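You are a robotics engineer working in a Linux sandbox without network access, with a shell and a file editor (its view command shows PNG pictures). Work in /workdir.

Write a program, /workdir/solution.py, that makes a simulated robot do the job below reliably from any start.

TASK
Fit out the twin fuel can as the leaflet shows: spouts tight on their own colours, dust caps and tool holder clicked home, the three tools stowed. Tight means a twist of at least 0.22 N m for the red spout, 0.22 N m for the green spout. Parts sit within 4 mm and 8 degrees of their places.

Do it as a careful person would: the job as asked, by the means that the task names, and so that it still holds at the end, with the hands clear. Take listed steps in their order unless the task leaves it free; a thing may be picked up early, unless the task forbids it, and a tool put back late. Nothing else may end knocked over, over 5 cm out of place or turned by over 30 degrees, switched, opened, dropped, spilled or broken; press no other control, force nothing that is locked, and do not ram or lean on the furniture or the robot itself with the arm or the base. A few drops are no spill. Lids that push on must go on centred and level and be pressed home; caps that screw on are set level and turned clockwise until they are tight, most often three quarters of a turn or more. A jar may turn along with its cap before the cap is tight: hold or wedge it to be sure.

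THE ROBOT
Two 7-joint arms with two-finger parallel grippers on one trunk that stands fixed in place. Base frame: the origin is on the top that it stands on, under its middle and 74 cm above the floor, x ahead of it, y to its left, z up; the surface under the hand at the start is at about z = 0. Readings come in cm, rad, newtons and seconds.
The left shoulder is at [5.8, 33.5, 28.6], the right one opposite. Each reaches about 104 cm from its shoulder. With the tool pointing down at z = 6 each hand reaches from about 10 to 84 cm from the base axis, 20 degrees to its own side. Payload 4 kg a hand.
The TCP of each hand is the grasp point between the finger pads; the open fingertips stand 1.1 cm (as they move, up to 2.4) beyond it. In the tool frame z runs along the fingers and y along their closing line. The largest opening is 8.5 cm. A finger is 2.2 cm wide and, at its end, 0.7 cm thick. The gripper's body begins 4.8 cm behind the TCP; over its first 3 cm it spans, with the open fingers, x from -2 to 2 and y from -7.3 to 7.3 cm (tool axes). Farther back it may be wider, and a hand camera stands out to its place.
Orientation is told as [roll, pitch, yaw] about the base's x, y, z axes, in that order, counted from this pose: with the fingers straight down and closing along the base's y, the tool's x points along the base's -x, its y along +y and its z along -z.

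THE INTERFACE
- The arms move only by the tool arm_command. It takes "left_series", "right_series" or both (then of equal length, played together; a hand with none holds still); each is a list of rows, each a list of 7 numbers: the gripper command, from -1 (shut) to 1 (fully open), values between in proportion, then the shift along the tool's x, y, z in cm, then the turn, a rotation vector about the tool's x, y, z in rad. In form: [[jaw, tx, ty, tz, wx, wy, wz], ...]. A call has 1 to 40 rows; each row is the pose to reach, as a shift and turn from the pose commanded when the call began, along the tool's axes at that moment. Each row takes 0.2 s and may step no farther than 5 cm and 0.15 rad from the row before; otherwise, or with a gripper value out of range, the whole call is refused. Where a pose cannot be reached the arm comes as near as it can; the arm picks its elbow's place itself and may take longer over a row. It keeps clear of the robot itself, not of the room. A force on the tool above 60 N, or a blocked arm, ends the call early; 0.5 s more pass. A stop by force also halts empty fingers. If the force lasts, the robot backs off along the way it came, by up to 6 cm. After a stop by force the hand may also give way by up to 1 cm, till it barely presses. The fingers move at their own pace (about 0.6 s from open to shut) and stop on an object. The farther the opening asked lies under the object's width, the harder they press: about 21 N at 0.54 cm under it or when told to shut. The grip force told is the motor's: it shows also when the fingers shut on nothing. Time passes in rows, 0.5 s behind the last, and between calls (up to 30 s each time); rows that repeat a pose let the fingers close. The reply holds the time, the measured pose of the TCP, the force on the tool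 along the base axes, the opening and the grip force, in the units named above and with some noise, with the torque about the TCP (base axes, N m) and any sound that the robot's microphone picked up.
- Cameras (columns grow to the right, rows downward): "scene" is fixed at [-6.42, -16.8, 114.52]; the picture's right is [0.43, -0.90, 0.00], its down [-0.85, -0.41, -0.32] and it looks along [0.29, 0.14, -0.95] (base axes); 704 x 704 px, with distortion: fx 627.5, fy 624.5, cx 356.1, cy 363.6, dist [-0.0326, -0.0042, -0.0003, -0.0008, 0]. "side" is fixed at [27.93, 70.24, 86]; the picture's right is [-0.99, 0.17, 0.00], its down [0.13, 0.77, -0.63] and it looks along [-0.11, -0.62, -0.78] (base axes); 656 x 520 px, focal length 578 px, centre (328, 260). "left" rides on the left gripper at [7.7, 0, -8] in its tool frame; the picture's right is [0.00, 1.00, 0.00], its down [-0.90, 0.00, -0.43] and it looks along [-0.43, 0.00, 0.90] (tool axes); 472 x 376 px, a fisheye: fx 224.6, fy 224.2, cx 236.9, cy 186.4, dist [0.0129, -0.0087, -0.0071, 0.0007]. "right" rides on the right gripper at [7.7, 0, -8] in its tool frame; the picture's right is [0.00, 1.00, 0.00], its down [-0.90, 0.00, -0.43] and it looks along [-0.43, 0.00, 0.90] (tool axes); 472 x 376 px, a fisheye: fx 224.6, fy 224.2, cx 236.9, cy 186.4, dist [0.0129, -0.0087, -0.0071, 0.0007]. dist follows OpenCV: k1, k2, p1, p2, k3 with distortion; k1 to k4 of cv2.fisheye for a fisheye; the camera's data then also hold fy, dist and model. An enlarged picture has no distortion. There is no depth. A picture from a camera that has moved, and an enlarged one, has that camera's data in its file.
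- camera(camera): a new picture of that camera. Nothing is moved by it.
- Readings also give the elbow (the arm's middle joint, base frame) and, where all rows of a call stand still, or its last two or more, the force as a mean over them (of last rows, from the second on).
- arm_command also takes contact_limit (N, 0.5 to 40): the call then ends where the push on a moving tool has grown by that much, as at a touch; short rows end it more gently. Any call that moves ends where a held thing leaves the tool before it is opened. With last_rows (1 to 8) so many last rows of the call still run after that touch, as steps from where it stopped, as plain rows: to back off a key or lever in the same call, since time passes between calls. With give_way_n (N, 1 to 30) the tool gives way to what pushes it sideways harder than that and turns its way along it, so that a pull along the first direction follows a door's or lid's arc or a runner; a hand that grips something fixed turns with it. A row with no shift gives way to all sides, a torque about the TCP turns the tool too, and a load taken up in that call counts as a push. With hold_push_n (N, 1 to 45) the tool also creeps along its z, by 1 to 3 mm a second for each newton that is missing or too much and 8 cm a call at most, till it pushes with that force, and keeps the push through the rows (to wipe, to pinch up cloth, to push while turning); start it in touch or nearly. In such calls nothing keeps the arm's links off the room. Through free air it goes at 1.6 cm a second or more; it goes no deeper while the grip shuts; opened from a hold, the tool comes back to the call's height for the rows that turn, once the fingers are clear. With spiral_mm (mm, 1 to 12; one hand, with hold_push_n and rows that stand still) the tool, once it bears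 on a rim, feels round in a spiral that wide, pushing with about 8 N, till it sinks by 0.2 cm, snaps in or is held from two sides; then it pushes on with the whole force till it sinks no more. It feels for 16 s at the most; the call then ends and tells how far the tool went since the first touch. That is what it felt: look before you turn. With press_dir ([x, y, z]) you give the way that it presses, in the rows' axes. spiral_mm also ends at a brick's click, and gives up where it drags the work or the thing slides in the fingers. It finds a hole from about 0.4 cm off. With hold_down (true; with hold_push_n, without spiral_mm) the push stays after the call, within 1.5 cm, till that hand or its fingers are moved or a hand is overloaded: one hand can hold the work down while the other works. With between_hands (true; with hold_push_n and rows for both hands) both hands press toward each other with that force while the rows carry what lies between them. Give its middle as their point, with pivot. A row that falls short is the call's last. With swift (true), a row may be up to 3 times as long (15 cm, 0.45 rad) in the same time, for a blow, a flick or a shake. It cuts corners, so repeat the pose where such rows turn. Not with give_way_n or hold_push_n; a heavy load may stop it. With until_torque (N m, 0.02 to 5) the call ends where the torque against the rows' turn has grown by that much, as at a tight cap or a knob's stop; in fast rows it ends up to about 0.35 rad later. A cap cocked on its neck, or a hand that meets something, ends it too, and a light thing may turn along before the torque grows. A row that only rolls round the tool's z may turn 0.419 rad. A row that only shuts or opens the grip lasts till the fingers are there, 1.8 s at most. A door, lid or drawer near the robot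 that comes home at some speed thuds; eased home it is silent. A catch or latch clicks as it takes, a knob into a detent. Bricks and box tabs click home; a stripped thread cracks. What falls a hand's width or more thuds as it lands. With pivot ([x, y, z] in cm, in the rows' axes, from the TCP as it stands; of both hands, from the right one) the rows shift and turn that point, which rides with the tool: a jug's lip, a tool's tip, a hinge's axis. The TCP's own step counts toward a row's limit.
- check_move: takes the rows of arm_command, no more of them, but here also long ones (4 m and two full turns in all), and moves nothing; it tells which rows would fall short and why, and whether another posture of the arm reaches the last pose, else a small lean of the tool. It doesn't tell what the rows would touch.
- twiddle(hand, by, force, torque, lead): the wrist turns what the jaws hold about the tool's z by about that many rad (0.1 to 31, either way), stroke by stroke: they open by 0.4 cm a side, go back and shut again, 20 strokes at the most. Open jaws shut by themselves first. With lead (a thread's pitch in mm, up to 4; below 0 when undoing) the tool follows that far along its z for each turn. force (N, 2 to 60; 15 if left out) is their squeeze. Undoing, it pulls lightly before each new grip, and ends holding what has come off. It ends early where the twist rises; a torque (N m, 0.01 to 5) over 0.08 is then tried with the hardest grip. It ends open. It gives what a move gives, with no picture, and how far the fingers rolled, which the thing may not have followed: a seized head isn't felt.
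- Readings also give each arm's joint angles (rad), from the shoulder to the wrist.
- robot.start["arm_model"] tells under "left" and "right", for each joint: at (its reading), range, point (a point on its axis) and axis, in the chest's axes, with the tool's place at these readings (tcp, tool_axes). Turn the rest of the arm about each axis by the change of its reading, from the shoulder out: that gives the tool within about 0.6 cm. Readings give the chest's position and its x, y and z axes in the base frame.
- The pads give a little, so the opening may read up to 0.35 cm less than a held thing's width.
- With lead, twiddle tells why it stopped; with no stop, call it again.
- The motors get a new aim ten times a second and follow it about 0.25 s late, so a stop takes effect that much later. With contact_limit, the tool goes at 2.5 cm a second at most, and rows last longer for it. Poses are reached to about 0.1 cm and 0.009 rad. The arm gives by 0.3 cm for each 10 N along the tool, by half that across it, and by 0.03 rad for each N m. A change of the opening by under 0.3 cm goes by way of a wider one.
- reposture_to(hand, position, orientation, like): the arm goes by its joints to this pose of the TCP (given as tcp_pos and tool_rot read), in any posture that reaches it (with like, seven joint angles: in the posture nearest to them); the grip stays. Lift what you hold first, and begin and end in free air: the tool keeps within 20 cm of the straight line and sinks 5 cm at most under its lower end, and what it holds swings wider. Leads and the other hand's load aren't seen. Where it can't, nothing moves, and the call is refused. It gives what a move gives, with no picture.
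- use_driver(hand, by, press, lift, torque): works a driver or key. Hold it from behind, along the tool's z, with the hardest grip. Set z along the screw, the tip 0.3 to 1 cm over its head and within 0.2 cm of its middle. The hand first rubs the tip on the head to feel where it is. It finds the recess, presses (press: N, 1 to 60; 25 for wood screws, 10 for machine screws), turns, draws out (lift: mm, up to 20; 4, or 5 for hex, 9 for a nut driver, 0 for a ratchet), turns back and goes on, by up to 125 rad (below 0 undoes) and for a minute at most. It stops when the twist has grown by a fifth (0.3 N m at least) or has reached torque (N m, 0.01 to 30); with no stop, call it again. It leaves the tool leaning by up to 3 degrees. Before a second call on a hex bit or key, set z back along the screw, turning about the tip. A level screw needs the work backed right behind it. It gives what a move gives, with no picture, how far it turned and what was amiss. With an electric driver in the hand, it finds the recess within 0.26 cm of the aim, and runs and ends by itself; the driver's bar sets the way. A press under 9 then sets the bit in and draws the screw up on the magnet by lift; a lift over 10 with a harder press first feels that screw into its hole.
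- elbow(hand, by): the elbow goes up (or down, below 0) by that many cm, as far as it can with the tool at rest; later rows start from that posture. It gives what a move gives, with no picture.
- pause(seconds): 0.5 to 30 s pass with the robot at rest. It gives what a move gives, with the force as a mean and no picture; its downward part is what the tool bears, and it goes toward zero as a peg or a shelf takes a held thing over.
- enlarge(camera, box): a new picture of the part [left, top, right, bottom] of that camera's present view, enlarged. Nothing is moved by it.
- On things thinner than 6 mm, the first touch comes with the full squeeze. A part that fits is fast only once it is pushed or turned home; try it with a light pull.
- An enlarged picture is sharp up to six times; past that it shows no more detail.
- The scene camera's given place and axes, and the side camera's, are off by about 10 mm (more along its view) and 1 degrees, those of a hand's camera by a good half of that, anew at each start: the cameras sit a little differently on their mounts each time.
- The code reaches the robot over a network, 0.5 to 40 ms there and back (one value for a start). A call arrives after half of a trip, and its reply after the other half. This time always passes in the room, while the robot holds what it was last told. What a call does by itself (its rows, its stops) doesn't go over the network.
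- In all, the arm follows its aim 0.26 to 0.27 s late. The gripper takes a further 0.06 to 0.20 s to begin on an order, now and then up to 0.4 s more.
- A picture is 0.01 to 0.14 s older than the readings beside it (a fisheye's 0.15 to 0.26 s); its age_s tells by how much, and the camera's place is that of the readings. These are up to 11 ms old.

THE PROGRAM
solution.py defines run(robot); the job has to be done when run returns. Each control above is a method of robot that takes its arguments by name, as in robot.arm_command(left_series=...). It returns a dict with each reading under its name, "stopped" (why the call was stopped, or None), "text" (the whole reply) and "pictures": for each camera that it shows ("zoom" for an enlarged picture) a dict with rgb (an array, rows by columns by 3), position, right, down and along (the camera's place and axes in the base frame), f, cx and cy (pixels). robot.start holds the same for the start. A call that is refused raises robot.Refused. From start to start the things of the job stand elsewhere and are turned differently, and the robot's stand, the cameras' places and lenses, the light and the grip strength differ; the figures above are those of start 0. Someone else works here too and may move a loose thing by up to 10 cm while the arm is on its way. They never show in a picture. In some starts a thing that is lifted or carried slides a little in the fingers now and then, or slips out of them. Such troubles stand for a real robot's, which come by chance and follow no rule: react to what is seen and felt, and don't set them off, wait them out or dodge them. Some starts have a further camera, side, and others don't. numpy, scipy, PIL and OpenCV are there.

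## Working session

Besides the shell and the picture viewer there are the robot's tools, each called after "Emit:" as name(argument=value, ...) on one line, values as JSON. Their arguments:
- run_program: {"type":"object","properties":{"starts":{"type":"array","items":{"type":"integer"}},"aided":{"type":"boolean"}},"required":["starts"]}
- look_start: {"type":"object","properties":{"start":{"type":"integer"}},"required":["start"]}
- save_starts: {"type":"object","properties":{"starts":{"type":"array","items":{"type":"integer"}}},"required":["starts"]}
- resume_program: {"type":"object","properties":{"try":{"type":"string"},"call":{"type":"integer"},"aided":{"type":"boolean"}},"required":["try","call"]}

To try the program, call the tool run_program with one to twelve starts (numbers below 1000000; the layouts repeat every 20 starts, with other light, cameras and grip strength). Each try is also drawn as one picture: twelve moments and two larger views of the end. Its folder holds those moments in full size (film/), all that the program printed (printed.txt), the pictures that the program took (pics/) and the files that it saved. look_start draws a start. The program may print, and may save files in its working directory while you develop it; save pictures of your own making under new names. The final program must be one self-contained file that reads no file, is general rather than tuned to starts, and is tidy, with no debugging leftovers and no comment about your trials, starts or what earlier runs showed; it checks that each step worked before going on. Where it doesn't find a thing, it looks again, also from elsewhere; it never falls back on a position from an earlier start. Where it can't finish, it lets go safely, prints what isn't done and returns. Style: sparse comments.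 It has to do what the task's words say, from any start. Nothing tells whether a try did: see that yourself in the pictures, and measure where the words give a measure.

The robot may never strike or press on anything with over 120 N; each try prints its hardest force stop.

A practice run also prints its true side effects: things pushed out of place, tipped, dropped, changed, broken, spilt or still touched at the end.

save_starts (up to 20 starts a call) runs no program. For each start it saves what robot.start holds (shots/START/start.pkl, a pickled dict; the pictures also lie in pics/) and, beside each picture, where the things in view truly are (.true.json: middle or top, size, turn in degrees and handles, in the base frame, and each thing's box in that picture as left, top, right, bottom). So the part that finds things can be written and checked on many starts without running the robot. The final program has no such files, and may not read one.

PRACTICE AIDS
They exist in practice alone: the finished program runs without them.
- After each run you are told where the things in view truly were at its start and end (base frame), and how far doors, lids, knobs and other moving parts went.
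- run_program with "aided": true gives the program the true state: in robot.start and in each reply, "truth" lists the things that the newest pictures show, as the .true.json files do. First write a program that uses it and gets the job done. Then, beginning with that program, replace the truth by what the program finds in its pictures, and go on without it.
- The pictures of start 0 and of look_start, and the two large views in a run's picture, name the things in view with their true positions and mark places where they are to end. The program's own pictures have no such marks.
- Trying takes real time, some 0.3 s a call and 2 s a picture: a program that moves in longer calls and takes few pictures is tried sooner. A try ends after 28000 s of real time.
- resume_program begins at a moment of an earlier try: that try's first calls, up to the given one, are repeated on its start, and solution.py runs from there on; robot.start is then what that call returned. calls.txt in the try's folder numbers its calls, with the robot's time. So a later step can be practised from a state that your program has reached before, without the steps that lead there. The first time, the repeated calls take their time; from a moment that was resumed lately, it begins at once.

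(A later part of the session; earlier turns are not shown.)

```bash
cd /workdir && cat src/50_hands.py src/65_scout.py
```

```text
# ---------------------------------------------------------------- hands

class Hand:
    """One arm with its gripper and camera."""

    def __init__(self, robot, room, name, side):
        self.robot, self.room, self.name, self.side = robot, room, name, side
        self.other = None
        self.jaw = 1.0
        self.held = self.hold = self.width = None
        self.heard = 0
        self.lens = Lens(robot.start["pictures"][name])
        self.random = np.random.default_rng(0)
        self.read(robot.start)
        self.lens.nominal = inv(self.pose) @ camera_pose(robot.start["pictures"][name])

    def read(self, reply):
        key = self.name + "_"
        self.pose = shift(*reply[key + "tcp_pos"])
        self.pose[:3, :3] = Rotation.from_euler("xyz", reply[key + "tool_rot"]).as_matrix()
        self.pose = self.pose @ DOWN
        self.joints = np.array(reply[key + "joint angles"], float)
        self.gap = reply[key + "finger_gap"]
        self.force = np.array(reply.get(key + "mean force", reply[key + "contact_force"]), float)
        self.torque = np.array(reply[key + "torque"], float)

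    def call(self, control, **arguments):
        try:
            reply = getattr(self.robot, control)(**arguments)
        except self.robot.Refused as refusal:
            raise Refusal(f"{control} was refused: {refusal}") from None
        self.read(reply)
        self.other.read(reply)
        self.heard += any(sound in reply["text"].partition("heard:")[2] for sound in ("click", "snap"))
        for hand in (self, self.other):
            if hand.held and hand.gap < min(0.3, 0.5 * hand.width):
                thing, hand.held = hand.held, None
                thing.last_place = hand.pose[:3, 3]
                raise Slipped(f"the {thing.name} left the fingers")
        return reply

    def held_pose(self):
        return self.pose @ self.hold

    def pads(self):
        return self.pose @ shift(z=fingertip(self.gap) - 0.9)

    def rest(self, seconds=0.5):
        return self.call("pause", seconds=seconds)

    def send(self, steps, **options):
        rows = [[self.jaw, *map(float, step)] for step in steps]
        return self.call("arm_command", **{self.name + "_series": rows}, **options)

    def move(self, goal, pace=1.5, **options):
        """Goes straight to the pose, pace cm a row. Tells why it stopped, if it did."""
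        while True:
            way = vector_of(inv(self.pose) @ goal)
            count = int(max(norm(way[:3]) / pace, norm(way[3:]) / 0.09)) + 1
            shares = np.arange(1, min(count, 40) + 1)[:, None] / count
            reply = self.send(shares * way, **options)
            if "out of reach" in reply["text"]:
                raise Trouble(f"the {self.name} arm fell short")
            if reply["stopped"] or count <= 40:
                return reply["stopped"]

    def glide(self, goal, pace=1.5):
        """A straight move through free air."""
        stopped = self.move(goal, pace)
        if stopped:
            raise Trouble(f"the {self.name} hand was stopped: {stopped}")

    def rise(self, height, pace=1.0):
        self.glide(shift(z=height) @ self.pose, pace)

    def settle(self, goal, point=(0, 0, 0), within=0.03):
        """Takes up the joints' play until a point of the tool is where the goal has it."""
        point = shift(*point)
        for gain in (1.0, 0.8, 0.7, 0.6, 0.5):
            error = vector_of(inv(self.pose @ point) @ goal @ point)
            if norm(error[:3]) < within and norm(error[3:]) < within / 4:
                return
            self.glide(self.pose @ point @ motion(gain * error) @ inv(point))

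    def open(self, gap):
        self.jaw = float(np.clip(2 * gap / OPEN - 1, -1, 1))
        self.held = None
        self.send(np.zeros((1, 6)))

    def shut(self):
        self.jaw = -1.0
        self.send(np.zeros((1, 6)))

    def balls(self):
        upper, fore, _ = arm_balls(self.side, self.joints)
        return np.vstack([upper, fore, self.tool_balls(self.pose)])

    def tool_balls(self, poses):
        balls = gripper_balls(max(self.gap, 0.0))
        if self.held:
            balls = np.vstack([balls, placed(self.hold, self.held.shape.balls())])
        return placed(poses, balls)

    def link_clearance(self, joints):
        """Room left round the arm's links, and between them and the gripper."""
        upper, fore, tool = arm_balls(self.side, joints)
        own = gap_between(upper, placed(tool, gripper_balls(OPEN)[::2]))
        return np.minimum(own, self.room.clearance(np.concatenate([upper, fore], -2)))

    def clearance(self, joints):
        upper, fore, tool = arm_balls(self.side, joints)
        balls = self.tool_balls(tool)
        whole = np.concatenate([upper, fore, balls], -2)
        return np.minimum.reduce([self.room.clearance(whole, floor=TRAVEL_FLOOR),
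                                  gap_between(upper, balls),
                                  gap_between(whole, self.other.balls()) - 2])

    def best_postures(self, *stages):
        """For each series of poses, the posture at its first pose that suits all, and its cost."""
        joints = [postures(self.side, poses) for poses in stages]
        cost = np.max([strain(self.side, q) for q in joints], 0)
        for a, b in zip(joints, joints[1:]):
            cost[np.abs(a - b).max(-1) > 1.2] = np.inf
        cost += 0.08 * np.abs(joints[0] - self.joints).max(-1)
        rows = np.arange(len(cost))[:, None]
        best = np.argsort(cost, 1)[:, :6]
        cost, joints = cost[rows, best], [q[rows, best] for q in joints]
        for q in joints:
            good = np.isfinite(cost)
            if good.any():
                free = self.link_clearance(q[good])
                cost[good] += np.where(free > 0.5, 0.05 * (4 - free) ** 2, np.inf)
        return joints[0][rows[:, 0], cost.argmin(1)], cost.min(1)

    def route(self, goal, margin=2.0):
        """Joint angles to pass through so that the arm keeps clear of everything."""
        start = self.joints
        ends = np.array([start, goal])
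        at_ends = self.clearance(ends) - 0.15

        def clear(joints):
            away = np.abs(joints[:, None] - ends).max(-1)
            return self.clearance(joints) >= np.minimum((at_ends + 4 * away).min(1), margin)

        def joined(a, b):
            joints = np.linspace(a, b, int(np.abs(b - a).max() / 0.025) + 2)
            return clear(joints[::6]).all() and clear(joints).all()

        def length(*path):
            return sum(norm((b - a) * [2, 2, 1.5, 1.5, 1, 1, 0.5]) for a, b in zip(path, path[1:]))

        if joined(start, goal):
            return [goal]
        first, last = [], []
        for spread in (0.2, 0.3, 0.45, 0.6, 0.8, 1.0):
            shares = np.clip(self.random.uniform(-0.3, 1.3, (120, 1)), 0, 1)
            vias = start + shares * (goal - start) + self.random.normal(0, spread, (120, 7))
            vias = np.clip(vias, JOINT_LOW + 0.2, JOINT_HIGH - 0.2)
            for via in sorted(vias[clear(vias)], key=lambda q: length(start, q, goal))[:40]:
                leaves, arrives = joined(start, via), joined(via, goal)
                if leaves and arrives:
                    return [via, goal]
                first += [via] * bool(leaves)
                last += [via] * bool(arrives)
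            pairs = sorted(itertools.product(first, last), key=lambda p: length(start, *p, goal))
            for a, b in pairs[:40]:
                if joined(a, b):
                    return [a, b, goal]
        raise NoWay(f"no free way for the {self.name} arm")

    def swing(self, goal, splits=3):
        """One straight move of the joints, in parts where the tool would stray."""
        start = self.joints
        poses = forward(self.side, np.linspace(start, goal, 21))[2]
        path = poses[:, :3, 3]
        strays = norm(path - np.linspace(path[0], path[-1], 21), axis=1).max()
        sinks = min(path[0, 2], path[-1, 2]) - path[:, 2].min()
        if strays < 10 and sinks < 2.5:
            angles = Rotation.from_matrix((poses[-1] @ DOWN)[:3, :3]).as_euler("xyz")
            try:
                reply = self.call("reposture_to", hand=self.name, position=path[-1].tolist(),
                                  orientation=angles.tolist(), like=goal.tolist())
                if reply["stopped"]:
                    raise Trouble(f"the {self.name} arm was stopped: {reply['stopped']}")
                return np.abs(self.joints - goal).max() < 0.15
            except Refusal:
                splits -= 1
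        if splits < 0:
            for pose in poses[5::5]:
                self.glide(pose)
            return np.abs(self.joints - goal).max() < 0.4
        return self.swing((start + goal) / 2, splits) and self.swing(goal, splits)

    def travel(self, goal):
        """Goes by the joints to a posture, round whatever is in the way."""
        pose = forward(self.side, goal)[2]
        for _ in range(4):
            all(self.swing(joints) for joints in self.route(goal))
            if np.abs(self.pose - pose).max() < 0.5 and np.abs(self.joints - goal)[4:].max() < 1:
                return
        raise Trouble(f"the {self.name} arm does not take the posture asked for")

    def park(self):
        poses = shift(24, 56 * self.side, 42) @ turn("z", ring_of(8)) @ DOWN
        if norm(self.pose[:3, 3] - poses[0, :3, 3]) > 2:
            joints, cost = self.best_postures(poses)
            self.travel(joints[cost.argmin()])

    def picture(self, points):
        """An enlarged picture that holds these points."""
        pixels = self.lens.pixels(carry(inv(self.pose), points))
        width, height = self.lens.size
        low, high = np.clip([pixels.min(0), pixels.max(0)], 0, (width, height))
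        size = np.clip((high - low).max() + 16, 80, height)
        corner = np.clip((low + high - size) / 2, 0, (width - size, height - size))
        box = [int(value) for value in (*corner, *(corner + size))]
        picture = self.robot.enlarge(camera=self.name, box=box)["pictures"]["zoom"]
        robot_balls = np.vstack([placed(self.pose, np.vstack([finger_balls(self.gap), PALM_BALLS])),
                                 placed(self.other.pose, gripper_balls(self.other.gap)),
                                 *arm_balls(self.other.side, self.other.joints)[:2]])
        carried = {hand.held: hand.held_pose() for hand in (self, self.other) if hand.held}
        return View(picture, self.lens, robot_balls, carried)

    def viewpoints(self, target, eyes):
        """Postures that look at the target from each eye, past the fingers, and their costs."""
        ahead = (target - eyes) / norm(target - eyes, axis=1, keepdims=True)
        frames = (shift(*eyes.T) @ turn("z", np.arctan2(ahead[:, 1], ahead[:, 0]))
                  @ turn("y", np.arccos(ahead[:, 2])))
        tool = turn("z", ring_of(8)) @ turn("y", 0.12) @ shift(*-self.lens.pose()[:3, 3])
        poses = compose(frames, tool)
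        joints, cost = self.best_postures(poses)
        free = self.room.clearance(self.tool_balls(poses), floor=TRAVEL_FLOOR - 1)
        cost = np.where(free > 2.5, cost + 0.1 * (4 - free), np.inf).reshape(len(eyes), -1)
        best = np.arange(len(eyes)), cost.argmin(1)
        return joints.reshape(len(eyes), -1, 7)[best], cost[best]
# ---------------------------------------------------------------- scouting

STATIONS = [(42, -22), (28, -32), (14, -12), (30, -4), (28, 12), (14, 24), (30, 40), (48, 30), (46, 4)]
MORE_STATIONS = [(50, -10), (14, -40), (44, -40), (22, -20), (8, 8), (36, 24), (16, 46), (52, 16), (46, 44)]
LEVEL = np.array([2, 2, 1e-3, 1e-4, 1e-4, 0.3])
FACING = turn("z", -np.pi / 2)


def rests_of(shape):
    """Poses in which a thing may rest on the table, the usual one first."""
    tips = {STRAINER: (0, 77, 180), SPOUT: (0, 90, 102), CAP: (0, 90, 180), HOLDER: (0, 90, -90, 180),
            WEDGE: (84,), CRAYON: (90,), SPANNER: (90, -90)}.get(shape, (0,))
    turns = list(turn("x", np.radians(tips)))
    turns += list(turn("y", np.radians({HOLDER: (90, -90), WEDGE: (90,)}.get(shape, ()))))
    poses = [each @ shift(*-shape.middle) for each in turns]
    return [shift(z=-carry(pose, shape.outline)[:, 2].min()) @ pose for pose in poses]


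def searches_for(thing):
    """For each way of resting, the cues for the hull and the poses to try."""
    shape, colour = thing.shape, thing.colour
    if shape is CAN:
        tops = [(name, Shape([block(x, (-6.7, 6.7), (14.8, 15.6), 1.3)])) for name, x in HALVES.items()]
        return [(tops, turn("z", ring_of(48)))]
    if shape in (BLUE_TRAY, TOOL_TRAY):
        floor = Shape([block(*zip(shape.low[:2], shape.high[:2]), (0.4, 1))])
        return [([(colour, floor), ("edges", shape)], turn("z", span(0.5, 0.04)) @ FACING)]
    searches = []
    for rest in rests_of(shape):
        usual, cues = not searches, [(colour, shape), ("edges", shape)]
        if shape in (SPOUT, CAP):
            cues = cues[:1]
        elif shape is STRAINER and usual:
            cues[0] = colour, Shape([post(1.9, (2.9, 3.6))])
        elif shape is HOLDER and usual:
            cues[0] = colour, Shape([block((-2.7, 2.7), (-1.1, 1.1), (9.2, 9.8)),
                                     post(0.75, (9.2, 9.8), -4.5), post(1.1, (9.2, 9.8), 4.5)])
        lifts = {RING: (0.2, 1.2), WEDGE: (0.5,), CRAYON: (0.8,), SPANNER: (0.5,)}.get(shape, (0.2,))
        count = 1 if shape.round and abs(rest[2, 2]) > 0.99 else int(4 * norm(shape.high - shape.low))
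        searches.append((cues, compose(shift(z=lifts), turn("z", ring_of(count))) @ rest))
    return searches


def twins_of(shape):
    """Half turns after which a thing looks much the same from afar."""
    if shape is SPANNER:
        return [turn("z", np.pi)]
    frames = {HOLDER: [np.eye(4)], CRAYON: [turn("x", np.pi / 2)], CAP: [turn("x", np.pi / 2)],
              WEDGE: turn("x", np.radians([85, 95]))}.get(shape, ())
    return [shift(*shape.middle) @ frame @ turn("z", np.pi) @ inv(frame) @ shift(*-shape.middle)
            for frame in frames]


def merit(shape, fit):
    """A fit's support, less where it leaves the thing leaning in the air or upside down."""
    tilt = tilt_of(fit.pose)
    leaning = min(abs(tilt - tilt_of(rest)) for rest in (np.eye(4), *rests_of(shape)))
    return fit.support - np.clip(leaning - 0.07, 0, 0.2) - 0.06 * (tilt > 2.9)


def round_about(centre, reach):
    return centre + reach * BALL


def eyes_round(target, distance, slants):
    way, slant = grid(ring_of(12), slants).T
    return target + distance * np.c_[np.sin(slant) * np.cos(way), np.sin(slant) * np.sin(way),
                                     np.cos(slant)]


class Scout:
    """Finds and measures things with the hands' cameras."""

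    def __init__(self, room, left, right):
        self.room, self.left, self.right = room, left, right

    def hands_for(self, place):
        return (self.left, self.right) if place[1] > 0 else (self.right, self.left)

    def stand(self, hand, target, eyes, costs=0.0):
        """Brings the hand's camera to the best of the eyes; tells which, or None."""
        joints, cost = hand.viewpoints(target, eyes)
        cost = cost + costs
        for best in np.argsort(cost)[:min(3, np.isfinite(cost).sum())]:
            hand.other.park()
            try:
                hand.travel(joints[best])
            except NoWay:
                continue
            hand.rest()
            return eyes[best]
        return None

    def wide_views(self, stations):
        views = []
        for x, y in stations:
            target = np.array([x + 2.0, y, 0])
            eyes = np.array([(x + dx, y + dy, 50.0) for dx, dy in grid([0, -5, 5], [0, -5, 5])])
            for hand in self.hands_for(target):
                if self.stand(hand, target, eyes, 0.4 * norm(eyes - eyes[0], axis=1)) is not None:
                    views.append(hand.picture(circle(31, 0, *target[:2], step=12)[:, :3]))
                    break
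        return views

    def calibrate(self, hand, can, far_views):
        """Finds how the hand's camera sits, from the can seen from several sides."""
        target = can.pose[:3, 3] + [0, 0, 17]
        wide, close, taken = [], [], []
        for distance, slants in ((33, (0.1, 0.3)), *[(24, (0.35, 0.55))] * 3):
            eyes = eyes_round(target, distance, slants)
            crowded = sum(np.exp(-norm(eyes - eye, axis=1) / 8) * 6 for eye in taken)
            eye = self.stand(hand, target, eyes, crowded)
            if eye is not None:
                taken.append(eye)
                wide.append(hand.picture(carry(can.pose, grid([-14, 14], [-8, 8], [16]))))
                close += [hand.picture(carry(can.pose, round_about([x, 0, 18], 4.8)))
                          for x in NECK_X.values()]
        if len(wide) < 2:
            raise Trouble(f"the {hand.name} camera gets no view of the can")
        pose = can.pose
        for reach, step in ((2.8, 0.4), (0.8, 0.2)):
            near = nudges(can.middle(pose), reach, step, span(0.3 * step, 0.075 * step),
                          span(3 * step, 1.5 * step)) @ pose
            hints = [favourite(self.room, can, [view], near, step) for view in wide]
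            pose = Fit(self.room, can, wide, pose, pose, LEVEL, None, 1.5 * step, hand.lens, hints).pose
        views = wide + close + [view for view in far_views if view.lens is hand.lens]
        for reach in (0.3, 0.15):
            fit = Fit(self.room, can, views, pose, pose, LEVEL, None, reach, hand.lens)
            pose = fit.pose
        if fit.support < 0.7:
            hand.lens.error = np.zeros(6)
            raise Trouble(f"the {hand.name} camera's views of the can do not agree")
        can.put(pose)

    def find_furniture(self, wall, leaflet, views):
        target = np.array([66.0, 12, 20])
        if self.stand(self.left, target, grid([40, 36], [12], [50])) is not None:
            views = views + [self.left.picture(target + grid([-6, 6], [-14, 14], [-18, 14]))]
        masks = [view.open_pixels(self.known()) for view in views]

        def best_of(shape, places, step):
            poses = shift(*places.T) @ FACING
            return poses[sum(edge_scores(view, shape.fixed_edges[::2], poses, step, mask)
                             for view, mask in zip(views, masks)).argmax()]

        pose = best_of(LEAFLET, grid(56 + span(16, 0.5), span(60, 0.5)), 0.6)
        leaflet.put(self.refit(leaflet, views, pose, 0.5).pose)
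        wall.put(best_of(WALL, grid(leaflet.pose[0, 3] + np.arange(8, 24, 0.2), [0]), 0.25))

    def known(self):
        """The things that hide what lies behind them."""
        return [thing for thing in self.room.placed()
                if thing.shape not in (UNSEEN, WALL, BLUE_TRAY, TOOL_TRAY)]

    def refit(self, thing, views, pose, reach):
        """Fits a resting thing that is within reach of the pose."""
        centre, upright = thing.middle(pose), abs(pose[2, 2]) > 0.99
        rays = [view.eye() - centre for view in views]
        stereo = max(angle_between(ray, rays[0]) for ray in rays) > 0.35
        standing = thing.shape.round and upright
        step = max(0.15, reach / 8)
        if thing.shape in (CAN, LEAFLET, BLUE_TRAY, TOOL_TRAY):
            lifts, spread = (0.0,), LEVEL
        elif stereo or standing:
            tilt = 0.01 if upright else 0.06
            lifts, spread = span(0.75 if stereo and reach > 1 else 0.25, 0.25), [1, 1, 0.4, tilt, tilt, 0.2]
        else:
            lifts, spread = (0.0,), [1, 1, 0.01, 0.001, 0.001, 0.2]
        turns = (0.0,) if standing else span(0.6 * step, 0.15 * step)
        pose = favourite(self.room, thing, views, nudges(centre, reach, step, turns, lifts) @ pose, step)
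        return Fit(self.room, thing, views, pose, shift(*thing.middle(pose)), spread)

    def coloured(self, thing, pose, views):
        """Whether a thing that differs from another only by its colour shows it."""
        if thing.shape not in (SPOUT, CAP):
            return True
        points = carry(pose, line((0, 0, 0), (0, 0, 0.7 * thing.shape.high[2]))[:, :3])
        red, green, _ = np.vstack([sample(view.image, view.pixels(points)[None])[0] for view in views]).T
        return (np.percentile(red / (green + 1), 70) > 1.3) == (thing.colour == "red")

    def identify(self, thing, views, fallen=False):
        """Looks for the thing all over the views."""
        hull = Hull(views, self.known())
        searches = searches_for(thing)
        best, found = 0.0, None
        for cues, poses in searches if fallen else searches[:1]:
            candidates = hull.candidates(cues, poses, 3)
            for score, pose in candidates:
                if score < max(0.2, 0.8 * candidates[0][0]):
                    break
                if thing.shape is CAN:
                    thing.put(pose)
                    return True
                fit = self.refit(thing, views, pose, 0.6)
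                if fit.support > 0.6 and score * fit.support ** 2 > best:
                    best, found = score * fit.support ** 2, fit.pose
        thing.put(found)
        return found is not None

    def seek(self, thing):
        """Looks for a thing that is not where it was: near there first, then everywhere."""
        thing.put(None)
        rounds = [STATIONS, MORE_STATIONS]
        if thing.last_place is not None:
            centre = np.clip(thing.last_place[:2], (18, -40), (44, 40))
            rounds.insert(0, centre + [(-10, -10), (8, -10), (8, 10), (-10, 10)])
        for stations in rounds:
            views = self.wide_views(stations)
            if views and self.identify(thing, views, True) and self.inspect(thing):
                return
            thing.put(None)
        raise Trouble(f"the {thing.name} is nowhere to be seen")

    def close_views(self, thing, hands=None):
        target = thing.middle()
        size = norm(thing.shape.high - thing.shape.low) / 2
        eyes = eyes_round(target, 22 + 0.7 * size, (0.15, 0.35, 0.6))
        top = carry(thing.pose, thing.shape.middle + 0.6 * (thing.shape.corners - thing.shape.middle))
        others = {other: other.pose for other in self.room.placed([thing, *thing.riders])
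                  if other.shape is not UNSEEN}
        costs = np.array([6 * (1 - in_sight(top, eye, others).mean()) for eye in eyes])
        costs += 3 * np.maximum(0.5 - np.array([angle_between(eye - target, (0, 0, 1)) for eye in eyes]), 0)
        views = []
        for hand in hands or self.hands_for(target):
            while len(views) < 2:
                eye = self.stand(hand, target, eyes, costs)
                if eye is None:
                    break
                costs += 6 * np.exp(-norm(eyes - eye, axis=1) / 10)
                views.append(self.picture_of(hand, thing, thing.pose, 1.5))
        return views

    def picture_of(self, hand, thing, pose, margin):
        shape = thing.shape
        return hand.picture(carry(pose, grid(*zip(shape.low - margin, shape.high + margin))))

    def confirm(self, thing, views, reach, twins=()):
        """Measures a thing that is within reach of where it is thought to be."""
        fit = self.refit(thing, views, thing.pose, reach)
        fits = [self.refit(thing, views, fit.pose @ twin, 0.45) for twin in twins]
        fit = max([fit, *fits], key=lambda each: merit(thing.shape, each))
        if fit.support < 0.6 or not self.coloured(thing, fit.pose, views):
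            return False
        thing.put(fit.pose)
        return True

    def inspect(self, thing):
        """Looks closely from two sides; tells whether the thing is there."""
        views = self.close_views(thing)
        reach = 2.4 if thing.shape is CAN else 1.2
        return bool(views) and self.confirm(thing, views, reach, twins_of(thing.shape))

    def feel(self, hand, helper=None):
        """Measures how the held thing sits in the fingers; the helper's camera looks on."""
        thing = hand.held
        fit = self.held_fit(hand, self.held_views(hand, helper), hand.held_pose())
        if fit.support < 0.62:
            pads = hand.pads()
            size = norm(carry(hand.held_pose(), thing.shape.corners) - pads[:3, 3], axis=1).max()
            wide = [hand.picture(round_about(pads[:3, 3], size))]
            swung = pads @ turn("y", span(1.6, 0.4)) @ inv(pads) @ hand.held_pose()
            best = max((self.held_fit(hand, wide, pose) for pose in swung), key=lambda each: each.support)
            if best.support > fit.support + 0.1:
                hand.hold = inv(hand.pose) @ best.pose
                fit = self.held_fit(hand, self.held_views(hand, helper), best.pose)
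        if fit.support < 0.5:
            raise Trouble(f"the {thing.name} is not seen in the fingers")
        hand.hold = inv(hand.pose) @ fit.pose

    def held_views(self, hand, helper):
        thing, pose = hand.held, hand.held_pose()
        views = [self.picture_of(each, thing, pose, 0.7) for each in (hand, helper) if each]
        if thing.shape.high[2] > 5:
            views.append(hand.picture(carry(pose, round_about([0, 0, 1], 3.5))))
        return views

    def held_fit(self, hand, views, pose):
        """Fits the held thing, which may have slid or swung between the pads."""
        thing, pads = hand.held, hand.pads()
        x, z, lean = grid(span(1.2, 0.15), span(1.2, 0.15), span(0.25, 0.05)).T
        slides = pads @ shift(x, 0, z) @ turn("y", lean) @ inv(pads)
        roll = 0.05 if thing.shape is SPANNER else 0.012
        guesses = [pose, favourite(self.room, thing, views, slides @ pose, 0.15)]
        if thing.shape is SPANNER:
            rolls = pads @ motion(grid([0], [0], [0], *[span(0.15, 0.025)] * 3)) @ inv(pads)
            guesses.append(favourite(self.room, thing, views, rolls @ pose, 0.15))
        fits = [Fit(self.room, thing, views, pose, pads, [0.4, 0.05, 0.4, roll, 0.1, roll], guess)
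                for guess in guesses]
        return max(fits, key=lambda fit: fit.support + 0.05 * (fit is fits[0]))
```

```bash
cd /workdir && cat src/60_plans.py src/10_geometry.py && cat dev/debug.py dev/mock.py dev/res.sh dev/build.py
```

```text
# ---------------------------------------------------------------- grips

class Grip:
    """The tool's pose in a thing's frame, with the width between the pads."""

    def __init__(self, frame, width, lean, depth, cost=0.0):
        self.pose = frame @ turn("y", lean) @ DOWN @ shift(z=depth - fingertip(width))
        self.width, self.lean, self.cost = width, lean, cost


COLLAR_GRIP = Grip(shift(z=8.3), 2.5, 0.0, 3.1)
NUT_GRIPS = [Grip(shift(z=1.7), 4.9, a, 0.8, 4 + 0.5 * abs(a))
             for a in np.radians(span(135, 15)) if abs(a) > 0.7]


@functools.cache
def grips_of(shape):
    """Ways to hold a thing; lean 0 is from its top, along its axis."""
    slight = np.radians(span(45, 15))
    steep = np.radians(span(135, 15))
    both = (np.eye(4), turn("z", np.pi))
    if shape is CAN:
        return [Grip(shift(0, 2.1, 20.6) @ side, 2.0, a, 0.9, 3 * a * a) for side in both for a in slight]
    if shape is RING:
        return [Grip(shift(z=0.3), 5.2, a, depth, 3 * a * a + 5 * (0.5 - depth))
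                for depth in (0.5, 0.22) for a in slight]
    if shape is STRAINER:
        return ([Grip(shift(z=3.22), 3.8, a, 0.55, 3 * a * a) for a in np.radians(span(60, 15))]
                + [Grip(shift(z=3.22), 3.8, a, 0.9, 8) for a in steep if 1.1 < abs(a) < 1.9]
                + [Grip(shift(z=0.8), 2.6, np.pi + a, 0.8, 8) for a in slight])
    if shape is CAP:
        return [Grip(shift(z=1.3), 2.5, a, 0.9, 3 * a * a) for a in steep]
    if shape is SPOUT:
        leaning = [Grip(shift(z=8.3), 2.5, a, 1.6, 0.5 + 3 * a * a) for a in slight if a]
        return [COLLAR_GRIP, *leaning, *NUT_GRIPS]
    if shape is HOLDER:
        return [Grip(shift(x, 0, 8.8) @ side, 3.18, a, 0.9, 3 * a * a + 0.1 * abs(x))
                for x in (0, -3, 3) for side in both for a in np.radians(span(90, 15))]
    if shape is WEDGE:
        edgewise = [Grip(shift(z=z) @ side @ turn("z", np.pi / 2), 5.18, a, 0.7,
                         0.5 * np.cos(a) ** 2 + 0.1 * abs(z - 6))
                    for z in (6.0, 9.7) for side in both for a in steep]
        return edgewise + [Grip(shift(z=9.7) @ side, 2.2, a, 0.9, a * a)
                           for side in both for a in slight]
    if shape is CRAYON:
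        return [Grip(shift(z=z), 1.58, a, 0.75, 0.5 * np.sin(2 * a) ** 2 + 0.5 * (0.4 < a < 1.2))
                for z in (4.2, 5.2, 9.5) for a in steep]
    across = [Grip(shift(z=z) @ side @ turn("z", np.pi / 2), 0.8, a, depth,
                   0.5 * np.cos(a) ** 2 + 0.15 * (11.5 - z) + 6 * (0.8 - depth))
              for z, depth in ((7.5, 0.8), (9.5, 0.8), (11.5, 0.8), (9.5, 0.5), (11.5, 0.5))
              for side in both for a in steep if 0.9 < abs(a) < 2.2]
    return across + [Grip(shift(-1.8, 0, SPANNER_HEAD) @ side, 2.2, a, 0.9, a * a)
                     for side in both for a in slight]


def spins_of(shape, pose):
    """Turns about its own axis that leave a thing as it is, as far as a grip can use them."""
    if not shape.round:
        return pose @ turn("z", ring_of(2 if shape is WEDGE else 1))
    if abs(pose[2, 2]) > 0.9:
        return pose @ turn("z", ring_of(24))
    level = np.arctan2(pose[2, 1], pose[2, 0])
    return pose @ turn("z", [level, level + np.pi])


class Reach:
    """How an arm comes down on a grip's pose: from the posture above it, with this opening."""

    def __init__(self, pose, height, joints, opening, cost):
        self.pose, self.height, self.joints = pose, height, joints
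        self.opening, self.cost = opening, cost


def reaches(hand, thing, frames, grips, openings, height, swings=(0.0,)):
    """For each grip the best way to it among the thing's frames, or None.

    swings are the turns about the thing's axis for which the grip needs room.
    """
    found = []
    for grip in grips:
        swung = frames @ turn("z", swings)[:, None] @ grip.pose
        poses = swung[0]
        cost, opening = np.full(len(poses), np.inf), np.zeros(len(poses))
        housing = hand.room.clearance(placed(swung, HOUSING_BALLS), horizon=2.0).min(0)
        good = np.flatnonzero(housing > 0.05)
        for number, extra in enumerate(openings if len(good) else ()):
            gap = min(grip.width + extra, OPEN)
            way = shift(z=np.r_[0, 0.7, 1.5, 3:height:2.0, height])[:, None] @ poses[good]
            free = hand.room.clearance(placed(way, gripper_balls(gap)), [thing], 1.0)
            shut = hand.room.clearance(placed(swung[:, good], finger_balls(grip.width)), [thing], 1.0)
            value = 0.3 * number + 3 * (1 - free[1:].min(0)) ** 2 + 0.1 * (2 - housing[good]) ** 2
            value[np.minimum(free.min(0), shut.min(0)) < 0.04] = np.inf
            better = value < cost[good]
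            cost[good[better]], opening[good[better]] = value[better], gap
        good = np.flatnonzero(np.isfinite(cost))
        found.append(None)
        if len(good):
            joints, strained = hand.best_postures(shift(z=height) @ poses[good], *swung[:, good])
            total = cost[good] + strained
            best = total.argmin()
            if np.isfinite(total[best]):
                found[-1] = Reach(poses[good[best]], height, joints[best], opening[good[best]], total[best])
    return found


BACK = shift(z=-7)


def passable(shape, given, taken):
    """Poses of the second grip that leave room for the first hand's fingers."""
    poses = (turn("z", ring_of(4)) if shape.round else np.eye(4)[None]) @ taken.pose
    ways = shift(z=-np.array([0, 1.5, 3, 5]))
    leaving = placed(given.pose @ ways, gripper_balls(given.width + 2)).reshape(-1, 4)
    holding = placed(given.pose, gripper_balls(given.width))
    coming = placed(poses[:, None] @ ways, gripper_balls(taken.width + 2))
    free = np.minimum(gap_between(coming, holding).min(1),
                      gap_between(placed(poses, gripper_balls(taken.width)), leaving))
    return poses[free > 1.0]


def meeting(giver, taker, given, takes):
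    """Where two hands can pass a thing: their postures and the second hand's grip pose."""
    places = shift(*np.array([(36, 0, 40), (44, 0, 44), (38, 12, 40), (38, -12, 40)]).T)
    spins = turn("z", ring_of(8))
    tips = np.vstack([turn("y", [0.03]), compose(spins, turn("y", [0.76, 1.54]))])
    frames = compose(places, tips, spins) @ shift(*-takes[0, :3, 3])

    def side(hand, poses, stages):
        joints, cost = hand.best_postures(*(poses @ stage for stage in stages))
        free = hand.room.clearance(placed(poses, gripper_balls(OPEN)), horizon=8.0)
        return joints, np.where(free > 4, cost + 0.03 * (8 - free) ** 2, np.inf)

    giving, giving_cost = side(giver, frames @ given, (np.eye(4), BACK))
    usable = np.argsort(giving_cost)[:min(200, np.isfinite(giving_cost).sum())]
    if not len(usable):
        return None
    frame, take = grid(usable, np.arange(len(takes))).T
    taking, cost = side(taker, frames[frame] @ takes[take], (BACK, np.eye(4)))
    cost += giving_cost[frame]
    for best in np.argsort(cost)[:min(40, np.isfinite(cost).sum())]:
        pair = ((giver, giving[frame[best]]), (taker, taking[best]))
        links = [np.vstack(arm_balls(hand.side, joints)[:2]) for hand, joints in pair]
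        tools = [placed(forward(hand.side, joints)[2], HOUSING_BALLS) for hand, joints in pair]
        if min(gap_between(links[0], np.vstack([links[1], tools[1]])),
               gap_between(links[1], tools[0])) > 8:
            return pair[0][1], pair[1][1], takes[take[best]]
    return None
"""Fits out the twin fuel can in the leaflet's order: sealing rings, strainers,
spouts, dust caps, tool holder, tools. Lengths are in cm, poses are 4 x 4."""
import functools
import itertools

import cv2
import numpy as np
from scipy.ndimage import gaussian_filter1d
from scipy.spatial.transform import Rotation

DOWN = np.diag([-1.0, 1.0, -1.0, 1.0])
inv = np.linalg.inv
norm = np.linalg.norm


class Trouble(Exception):
    """A step did not go as planned."""


class Refusal(Trouble):
    """The robot refused a call."""


class NoWay(Trouble):
    """An arm finds no free way to a posture."""


class Slipped(Trouble):
    """The thing is no longer in the fingers."""


# ---------------------------------------------------------------- geometry

def shift(x=0.0, y=0.0, z=0.0):
    x, y, z = np.broadcast_arrays(x, y, z)
    pose = np.tile(np.eye(4), x.shape + (1, 1))
    pose[..., :3, 3] = np.stack([x, y, z], -1)
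    return pose


def turn(axis, angle):
    angle = np.asarray(angle, float)
    i, j = {"x": (1, 2), "y": (2, 0), "z": (0, 1)}[axis]
    pose = np.tile(np.eye(4), angle.shape + (1, 1))
    pose[..., i, i] = pose[..., j, j] = np.cos(angle)
    pose[..., j, i] = np.sin(angle)
    pose[..., i, j] = -np.sin(angle)
    return pose


def motion(vector):
    """Pose from a shift and a rotation vector, six numbers."""
    vector = np.asarray(vector, float)
    pose = shift(vector[..., 0], vector[..., 1], vector[..., 2])
    rotation = Rotation.from_rotvec(vector[..., 3:].reshape(-1, 3)).as_matrix()
    pose[..., :3, :3] = rotation.reshape(vector.shape[:-1] + (3, 3))
    return pose


def vector_of(pose):
    return np.r_[pose[:3, 3], Rotation.from_matrix(pose[:3, :3]).as_rotvec()]


def compose(*stacks):
    """Every product of one pose from each stack."""
    return functools.reduce(lambda a, b: (a[:, None] @ b).reshape(-1, 4, 4), stacks)


def carry(pose, points):
    """Points (n, 3) through one pose or a stack of poses."""
    return points @ np.swapaxes(pose[..., :3, :3], -1, -2) + pose[..., None, :3, 3]


def angle_between(a, b):
    return np.arccos(np.clip(np.dot(a, b) / norm(a) / norm(b), -1, 1))


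def tilt_of(pose):
    return np.arccos(np.clip(pose[2, 2], -1, 1))


def wrap(angle):
    return (angle + np.pi) % (2 * np.pi) - np.pi


def ring_of(count):
    return np.arange(count) * 2 * np.pi / count


def grid(*axes):
    return np.stack(np.meshgrid(*axes, indexing="ij"), -1).reshape(-1, len(axes))


def span(reach, step):
    count = int(round(reach / step))
    return np.arange(-count, count + 1) * step


def aligned(pose, goal):
    """The goal's place and z axis, reached from pose by the least turn."""
    axis = np.cross(pose[:3, 2], goal[:3, 2])
    angle = angle_between(pose[:3, 2], goal[:3, 2])
    result = motion(np.r_[0, 0, 0, axis / max(norm(axis), 1e-9) * angle]) @ pose
    result[:3, 3] = goal[:3, 3]
    return result


def block(x, y, z, radius=0.0):
    """A solid: centre, half sizes and the radius of its upright corners."""
    low, high = np.array([x, y, z], float).T
    return np.r_[(low + high) / 2, (high - low) / 2 - [radius, radius, 0], radius]


def post(radius, z, x=0.0, y=0.0):
    return block((x - radius, x + radius), (y - radius, y + radius), z, radius)


def solid_distance(solids, points):
    """Signed distance from points (..., 3) to the nearest of the solids."""
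    best = np.full(points.shape[:-1], np.inf)
    for solid in solids:
        x, y, z = np.moveaxis(np.abs(points - solid[:3]) - solid[3:6], -1, 0)
        flat = np.hypot(np.maximum(x, 0), np.maximum(y, 0)) + np.minimum(np.maximum(x, y), 0)
        flat -= solid[6]
        outside = np.hypot(np.maximum(flat, 0), np.maximum(z, 0))
        best = np.minimum(best, outside + np.minimum(np.maximum(flat, z), 0))
    return best


# ================================================================ dev only
import time, pickle, traceback, os
np.set_printoptions(precision=2, suppress=True, linewidth=200)
def truth_pose(t):
    c = np.array(t['centre'], float); yaw = np.radians(t['yaw']); n = t['name']
    if n == 'twin fuel can': return shift(c[0], c[1], 0) @ turn('z', yaw) @ shift(0, 1.0, 0)
    return None
class Spy:
    def __init__(s, robot): s.r = robot; s.start = robot.start; s.Refused = robot.Refused; s.n = 0; s.clock = 0; s.truth = []; s.t0 = time.time()
    def __getattr__(s, name):
        def f(**kw):
            try: r = getattr(s.r, name)(**kw)
            except s.Refused as e:
                log('REFUSED', name, str(e)[:150]); raise
            s.n += 1; s.last = r; s.clock = r.get('clock', s.clock)
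            if name in ('camera', 'enlarge'): s.truth = r.get('truth', [])
            else:
                ex = [l[:200] for l in r['text'].split('\n') if l and not any(l.startswith(k) for k in ('left_', 'right_', 'chest', 'clock', 'truth', 'head')) and 'joints allow' not in l]
                if ex: log(name, ex)
            return r
        return f
SPY = None; LOG = None; DEPTH = [0]
def log(*a):
    global LOG
    if LOG is None: LOG = open('log.txt', 'w')
    print('%4d %4.0f %4.0f' % (SPY.n, SPY.clock, time.time() - SPY.t0), ' ' * DEPTH[0], *a, file=LOG, flush=True)
def short(a):
    if isinstance(a, Step): return a.thing.name
    if isinstance(a, (Thing, Hand)): return a.name
    if isinstance(a, (int, float, bool, str, np.floating)) or a is None: return str(round(a, 2) if isinstance(a, (float, np.floating)) else a)[:40]
    return '.'
def state(h):
    return f"{h.name[0]} {h.pose[:3, 3]} tilt {np.degrees(tilt_of(h.pose @ DOWN)):.0f} F{h.force} T{h.torque} gap {h.gap} q7 {h.joints[6]:.2f}" + (f" held {h.held_pose()[:3, 3]} tilt {np.degrees(tilt_of(h.held_pose())):.1f}" if h.held else '')
def trace(cls, name, enter=True, after=None):
    if not hasattr(cls, name): return
    old = getattr(cls, name)
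    def new(self, *a, **k):
        if enter: log(name, *map(short, a))
        DEPTH[0] += 1
        try: r = old(self, *a, **k)
        except Trouble as e:
            log('!!', name, e); raise
        finally: DEPTH[0] -= 1
        try:
            if after: after(self, r, *a)
        except Exception as e: log('trace error', name, repr(e))
        return r
    setattr(cls, name, new)
def hand_after(name):
    return lambda s, r, h, *a: log(name, '->', short(r), state(h))
for n in ('survey', 'install', 'fetch', 'pass_over', 'glance', 'set_down', 'make_room', 'click', 'run_down', 'tighten', 'locate'): trace(Job, n)
for n in ('lower', 'roll', 'resists'): trace(Job, n, False, hand_after(n))
trace(Job, 'take', False, lambda s, r, h, *a: log('take', state(h), 'grip', SPY.last.get(h.name + '_grasp_force')))
trace(Job, 'push', False, lambda s, r, h, f, *a: log('push', f, state(h)) if f != 2 and f != SCREW_PUSH else None)
trace(Job, 'let_go', False, lambda s, r, h, *a: log('let_go', h.name))
trace(Job, 'sits', False, lambda s, r, st, *a: log('sits', r, st.thing.middle() - st.thing.middle(s.seat_near(st, st.thing.pose)), 'rot', np.degrees(vector_of(inv(s.seat_near(st, st.thing.pose)) @ st.thing.pose)[3:])) if st.brought else None)
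trace(Job, 'bring', True, lambda s, r, h, *a: log('brought', state(h)))
trace(Job, 'choose', False, lambda s, r, *a: log('choose', r[0].name, 'lean %.0f' % np.degrees(r[1].lean), 'w', r[1].width, 'open', r[2].opening, 'cost %.1f' % r[2].cost))
trace(Job, 'twist', False, lambda s, r, h, *a: log('twist %.2f' % r, state(h)))
for n in ('seek', 'inspect'): trace(Scout, n)
trace(Scout, 'calibrate', True, lambda s, r, h, *a: log('lens', h.lens.error * [1, 1, 1, 57, 57, 57]))
trace(Scout, 'identify', False, lambda s, r, t, *a: log('identify', t.name, r, t.middle() if r else ''))
trace(Scout, 'confirm', False, lambda s, r, t, *a: None if r else log('confirm FAILED', t.name))
trace(Scout, 'feel', False, lambda s, r, h: log('feel', h.hold[:3, 3], state(h)))
TRUE_NAME = {'ring': 'sealing ring', 'strainer': 'neck strainer', 'spout of the red': 'red spout', 'spout of the green': 'green spout', 'cap of the red': 'red dust cap', 'cap of the green': 'green dust cap',
             'holder': 'tool holder', 'wedge': 'pocket wedge', 'crayon': 'timber crayon', 'spanner': 'black plug spanner', 'can': 'twin fuel can'}
NFIT = [0]
def overlay(view, room, thing, pose):
    im = np.ascontiguousarray(np.clip(view.image, 0, 255).astype('u1')[:, :, ::-1])
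    rows = visible_edges(room, thing, pose, view)
    px = view.pixels(carry(pose, rows[:, :3]))
    for u, v in px: cv2.circle(im, (int(round(u * 16)), int(round(v * 16))), 14, (0, 255, 255), -1, cv2.LINE_AA, 4)
    return cv2.resize(im, (420, 420), interpolation=cv2.INTER_AREA)
old_fit = Fit.__init__
def new_fit(self, room, thing, views, pose, *a, **k):
    old_fit(self, room, thing, views, pose, *a, **k)
    NFIT[0] += 1
    name = next((v for k_, v in TRUE_NAME.items() if k_ in thing.name), None)
    mid = thing.middle(self.pose); err = ''
    ts = [t for t in SPY.truth if t['name'] == name]
    if ts:
        t = min(ts, key=lambda t: norm(np.array(t['centre']) - mid))
        err = 'err %s' % (mid - t['centre'] if name != 'twin fuel can' else np.r_[(self.pose - truth_pose(t))[:2, 3], np.degrees(wrap(np.arctan2(self.pose[1, 0], self.pose[0, 0]) - np.radians(t['yaw'])))]) + ' true tilt %s yaw %s' % (t['tilt'], t['yaw'])
    log('fit%d' % NFIT[0], thing.name[:14], 'v%d' % len(views), 'sup %.2f n %d' % (self.support, self.count), 'mid', mid, 'tilt %.1f' % np.degrees(tilt_of(self.pose)), '' if thing.shape.round and tilt_of(self.pose) < 0.5 else 'x %.0f z %.0f' % tuple(np.degrees(np.arctan2(self.pose[1, [0, 2]], self.pose[0, [0, 2]]))), 'moved %.2f' % norm(mid - thing.middle(pose)), err)
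    if hasattr(views[0], 'index'):
        os.makedirs('fits', exist_ok=True)
        pickle.dump(dict(thing=thing.name, pose=pose, a=a[:4], result=self.pose, support=self.support, truth=ts, things={t.name: (t.pose, t.seat) for t in room.things},
            views=[(v.index, v.robot_balls.astype('f2'), {t.name: p for t, p in v.carried.items()}, v.lens.error) for v in views]), open('fits/%d.pkl' % NFIT[0], 'wb'))
    if len(views) <= 4:
        os.makedirs('fits', exist_ok=True)
        cv2.imwrite('fits/%d.jpg' % NFIT[0], np.hstack([overlay(v, room, thing, self.pose) for v in views]))
Fit.__init__ = new_fit
old_picture = Hand.picture
def new_picture(self, points):
    view = old_picture(self, points); view.index = SPY.n; return view
Hand.picture = new_picture
def snapshot(job, tag):
    things = {t.name: (t.pose, t.seat, t.last_place) for t in job.room.things}
    hands = {h.name: (h.lens.error, h.lens.nominal, h.jaw, h.held and h.held.name, h.hold, h.width) for h in job.hands}
    os.makedirs('snaps', exist_ok=True)
    hands['steps'] = {s.thing.name: (s.attempts, s.brought, s.fast) for s in job.steps}
    pickle.dump((things, hands, job.can_home), open('snaps/%d.pkl' % SPY.n, 'wb')); log('SNAP', SPY.n, tag)
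old_install = Job.install
def new_install(self, step):
    snapshot(self, step.thing.name); return old_install(self, step)
Job.install = new_install
RESUME = None
def run(robot):
    global SPY
    SPY = Spy(robot)
    log('begun', time.strftime('%H:%M:%S'), os.getpid(), os.cpu_count())
    try:
        if RESUME:
            things, hands, home = pickle.loads(RESUME[1])
            SPY.n = RESUME[0]
            SPY.start = dict(SPY.pause(seconds=0.5)); SPY.start['pictures'] = {h: SPY.camera(camera=h)['pictures'][h] for h in ('left', 'right')}
        job = Job(SPY)
        if RESUME:
            job.can_home = home
            by = {t.name: t for t in job.room.things}
            for n, t in by.items():
                t.pose, t.seat, t.last_place = things[n]
                if t.seat is not None: job.can.riders.append(t)
            for h in job.hands:
                h.lens.error, h.lens.nominal, h.jaw, held, h.hold, h.width = hands[h.name]; h.held = by.get(held)
            for st in job.steps: st.attempts, st.brought, st.fast = hands.get('steps', {}).get(st.thing.name, (0, False, False))
            job.survey = lambda: None
            job.steps[:] = [s for s in job.steps if s.thing.seat is None]
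        job.run()
    except Exception:
        log(traceback.format_exc()); print(traceback.format_exc()[-700:])
    import resource
    log('END', 'cpu %.0f' % time.process_time(), 'MB', resource.getrusage(resource.RUSAGE_SELF).ru_maxrss // 1000)
"""kinematic mock: checks the program's logic and its routes offline"""
import sys, glob, pickle, time, os
sys.path.insert(0, '/workdir/dev')
import truth
src = ''.join(open(p).read() + '\n' for p in sorted(glob.glob('/workdir/src/*.py')) + ['/workdir/dev/debug.py', '/workdir/dev/world.py'])
tmp = '/tmp/mock_src_%d.py' % os.getpid(); open(tmp, 'w').write(src); exec(compile(src, tmp, 'exec'))
class Mock:
    class Refused(Exception): pass
    def __init__(s, start):
        s.start = pickle.load(open(f'/workdir/shots/{start}/start.pkl', 'rb')); s.clock = 0
        s.q = {h: np.array(s.start[h + '_joint angles']) for h in ('left', 'right')}
        s.pose = {h: forward(s.side(h), s.q[h])[2] for h in s.q}; s.gap = {h: 8.5 for h in s.q}; s.turned = 0; s.twist = 0; s.worst = 9
    def side(s, h): return 1 if h == 'left' else -1
    def reply(s, stopped=None, text=''):
        s.clock += 1; r = {'stopped': stopped, 'text': text, 'clock': s.clock}
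        for h in s.q:
            r.update({h + '_tcp_pos': s.pose[h][:3, 3].tolist(), h + '_tool_rot': Rotation.from_matrix((s.pose[h] @ DOWN)[:3, :3]).as_euler('xyz'), h + '_joint angles': s.q[h], h + '_finger_gap': s.gap[h], h + '_contact_force': [0, 0, 0], h + '_torque': [0, 0, s.twist]})
        return r
    def pause(s, seconds): return s.reply()
    def reposture_to(s, hand, position, orientation, like):
        s.q[hand] = np.array(like); s.pose[hand] = forward(s.side(hand), s.q[hand])[2]; return s.reply()
    def ik(s, h, goal):
        q = s.q[h].copy()
        for _ in range(30):
            p = forward(s.side(h), q)[2]; e = vector_of(inv(p) @ goal) * [1, 1, 1, 20, 20, 20]
            if norm(e) < 0.01: break
            ps = forward(s.side(h), q + 1e-4 * np.eye(7))[2]
            J = np.array([vector_of(inv(p) @ x) for x in ps]).T / 1e-4 * np.array([1, 1, 1, 20, 20, 20])[:, None]
            W = np.diag([1, 1, 1, 1, 1, 1, 400.0] if norm(e[:5]) < 0.3 else np.ones(7))
            q = np.clip(q + W @ J.T @ np.linalg.solve(J @ W @ J.T + 0.5 * np.eye(6), e), JOINT_LOW, JOINT_HIGH)
        s.q[h] = q; s.pose[h] = goal
        return norm(e) < 0.3
    def arm_command(s, left_series=None, right_series=None, **o):
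        h = 'left' if left_series else 'right'; rows = np.array(left_series or right_series); assert len(rows) <= 40
        d = np.diff(np.vstack([np.zeros(7), rows]), axis=0)
        assert norm(d[:, 1:4], axis=1).max() <= 5 and (norm(d[:, 4:], axis=1).max() <= 0.15 or not rows[:, 1:6].any() and np.abs(d[:, 6]).max() < 0.419), d
        hand = s.job.hands[h == 'right']; p0 = s.pose[h]; jaw = rows[0, 0]
        s.twist = 0.45 * (o.get('hold_push_n') == 8 and rows[:, 4:].any())
        if jaw > -1: s.gap[h] = (jaw + 1) / 2 * 8.5
        elif not hand.held: s.gap[h] = s.width
        step = s.step
        for row in rows:
            goal = p0 @ motion(row[1:])
            if o.get('until_torque'):
                s.turned += 0.15
                if hand.held: goal = shift(z=-(hand.held_pose()[2, 3] - 17.4) * 0.5) @ goal
                if s.turned > 19: s.turned = 0; return s.reply('torque')
            if o.get('contact_limit') and hand.held is step.thing and (goal @ hand.hold)[2, 3] < step.seat[2, 3] + (0.9 if step.thing.shape is SPOUT else 0.05) < (p0 @ hand.hold)[2, 3] + 0.5: return s.reply('touch')
            if not s.ik(h, goal): return s.reply(None, 'out of reach')
        return s.reply(None, 'heard: click' if o.get('hold_push_n', 0) > 11 else '')
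class FakeFit:
    def __init__(s, room, thing, views, pose, *a, **k): s.pose, s.support, s.count, s.doubt = pose, 0.9, 200, np.zeros(6)
def play(start):
    global SPY, Fit, favourite, LOG
    os.makedirs(f'/tmp/mock/{start}', exist_ok=True); os.chdir(f'/tmp/mock/{start}'); LOG = None
    m = Mock(start); SPY = Spy(m); job = m.job = Job(SPY); ts = truth.things(start); m.step = job.steps[0]
    real = Job(Mock(start)); set_truth(real, ts); where = {t.name: t.pose for t in real.room.things}
    Fit = FakeFit; favourite = lambda room, thing, views, poses, step: poses[len(poses) // 2]
    class V: lens = None
    Hand.picture = lambda self, points: V()
    def identify(thing, views, *a): thing.put(where[thing.name]); return thing.pose is not None
    job.scout.identify = identify; job.scout.coloured = lambda *a: True
    def furniture(wall, leaflet, views):
        job.scout.stand(job.hands[0], np.array([66.0, 12, 20]), grid([40, 36], [12], [50])); wall.put(where['wall']); leaflet.put(where['leaflet'])
        if os.environ.get('MORE'): job.scout.wide_views(MORE_STATIONS)
    job.scout.find_furniture = furniture
    for n in ('take', 'install'):
        def wrapped(*a, n=n, f=getattr(job, n)):
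            if n == 'take': m.width = a[2].width
            else: m.step = a[0]
            return f(*a)
        setattr(job, n, wrapped)
    for t in ('blue tray',):
        if where[t] is None: where[t] = shift(where['sealing ring of the red side'][0, 3] + 8.9, (where['sealing ring of the red side'][1, 3] + where['sealing ring of the green side'][1, 3]) / 2, 0) @ FACING
    t0 = time.time(); print('---', start, flush=True); job.run(); print('   calls', SPY.n, '%.0f s' % (time.time() - t0), flush=True)
if __name__ == '__main__':
    for s in sys.argv[1:]: play(int(s))
#!/bin/bash
# usage: res.sh try call [extra]
cd /workdir; python -c "print('RESUME = ($2, %r)' % open('runs/$1/snaps/$2.pkl','rb').read())" > /tmp/resume.py; python dev/build.py dev/debug.py /tmp/resume.py $3
import sys, glob
parts = sorted(glob.glob('/workdir/src/*.py')) + sys.argv[1:]
text = ''.join(open(p).read().rstrip('\n') + '\n\n\n' for p in parts).rstrip('\n') + '\n'
open('/workdir/solution.py', 'w').write(text)
print(len(text.split('\n')), 'lines')
```

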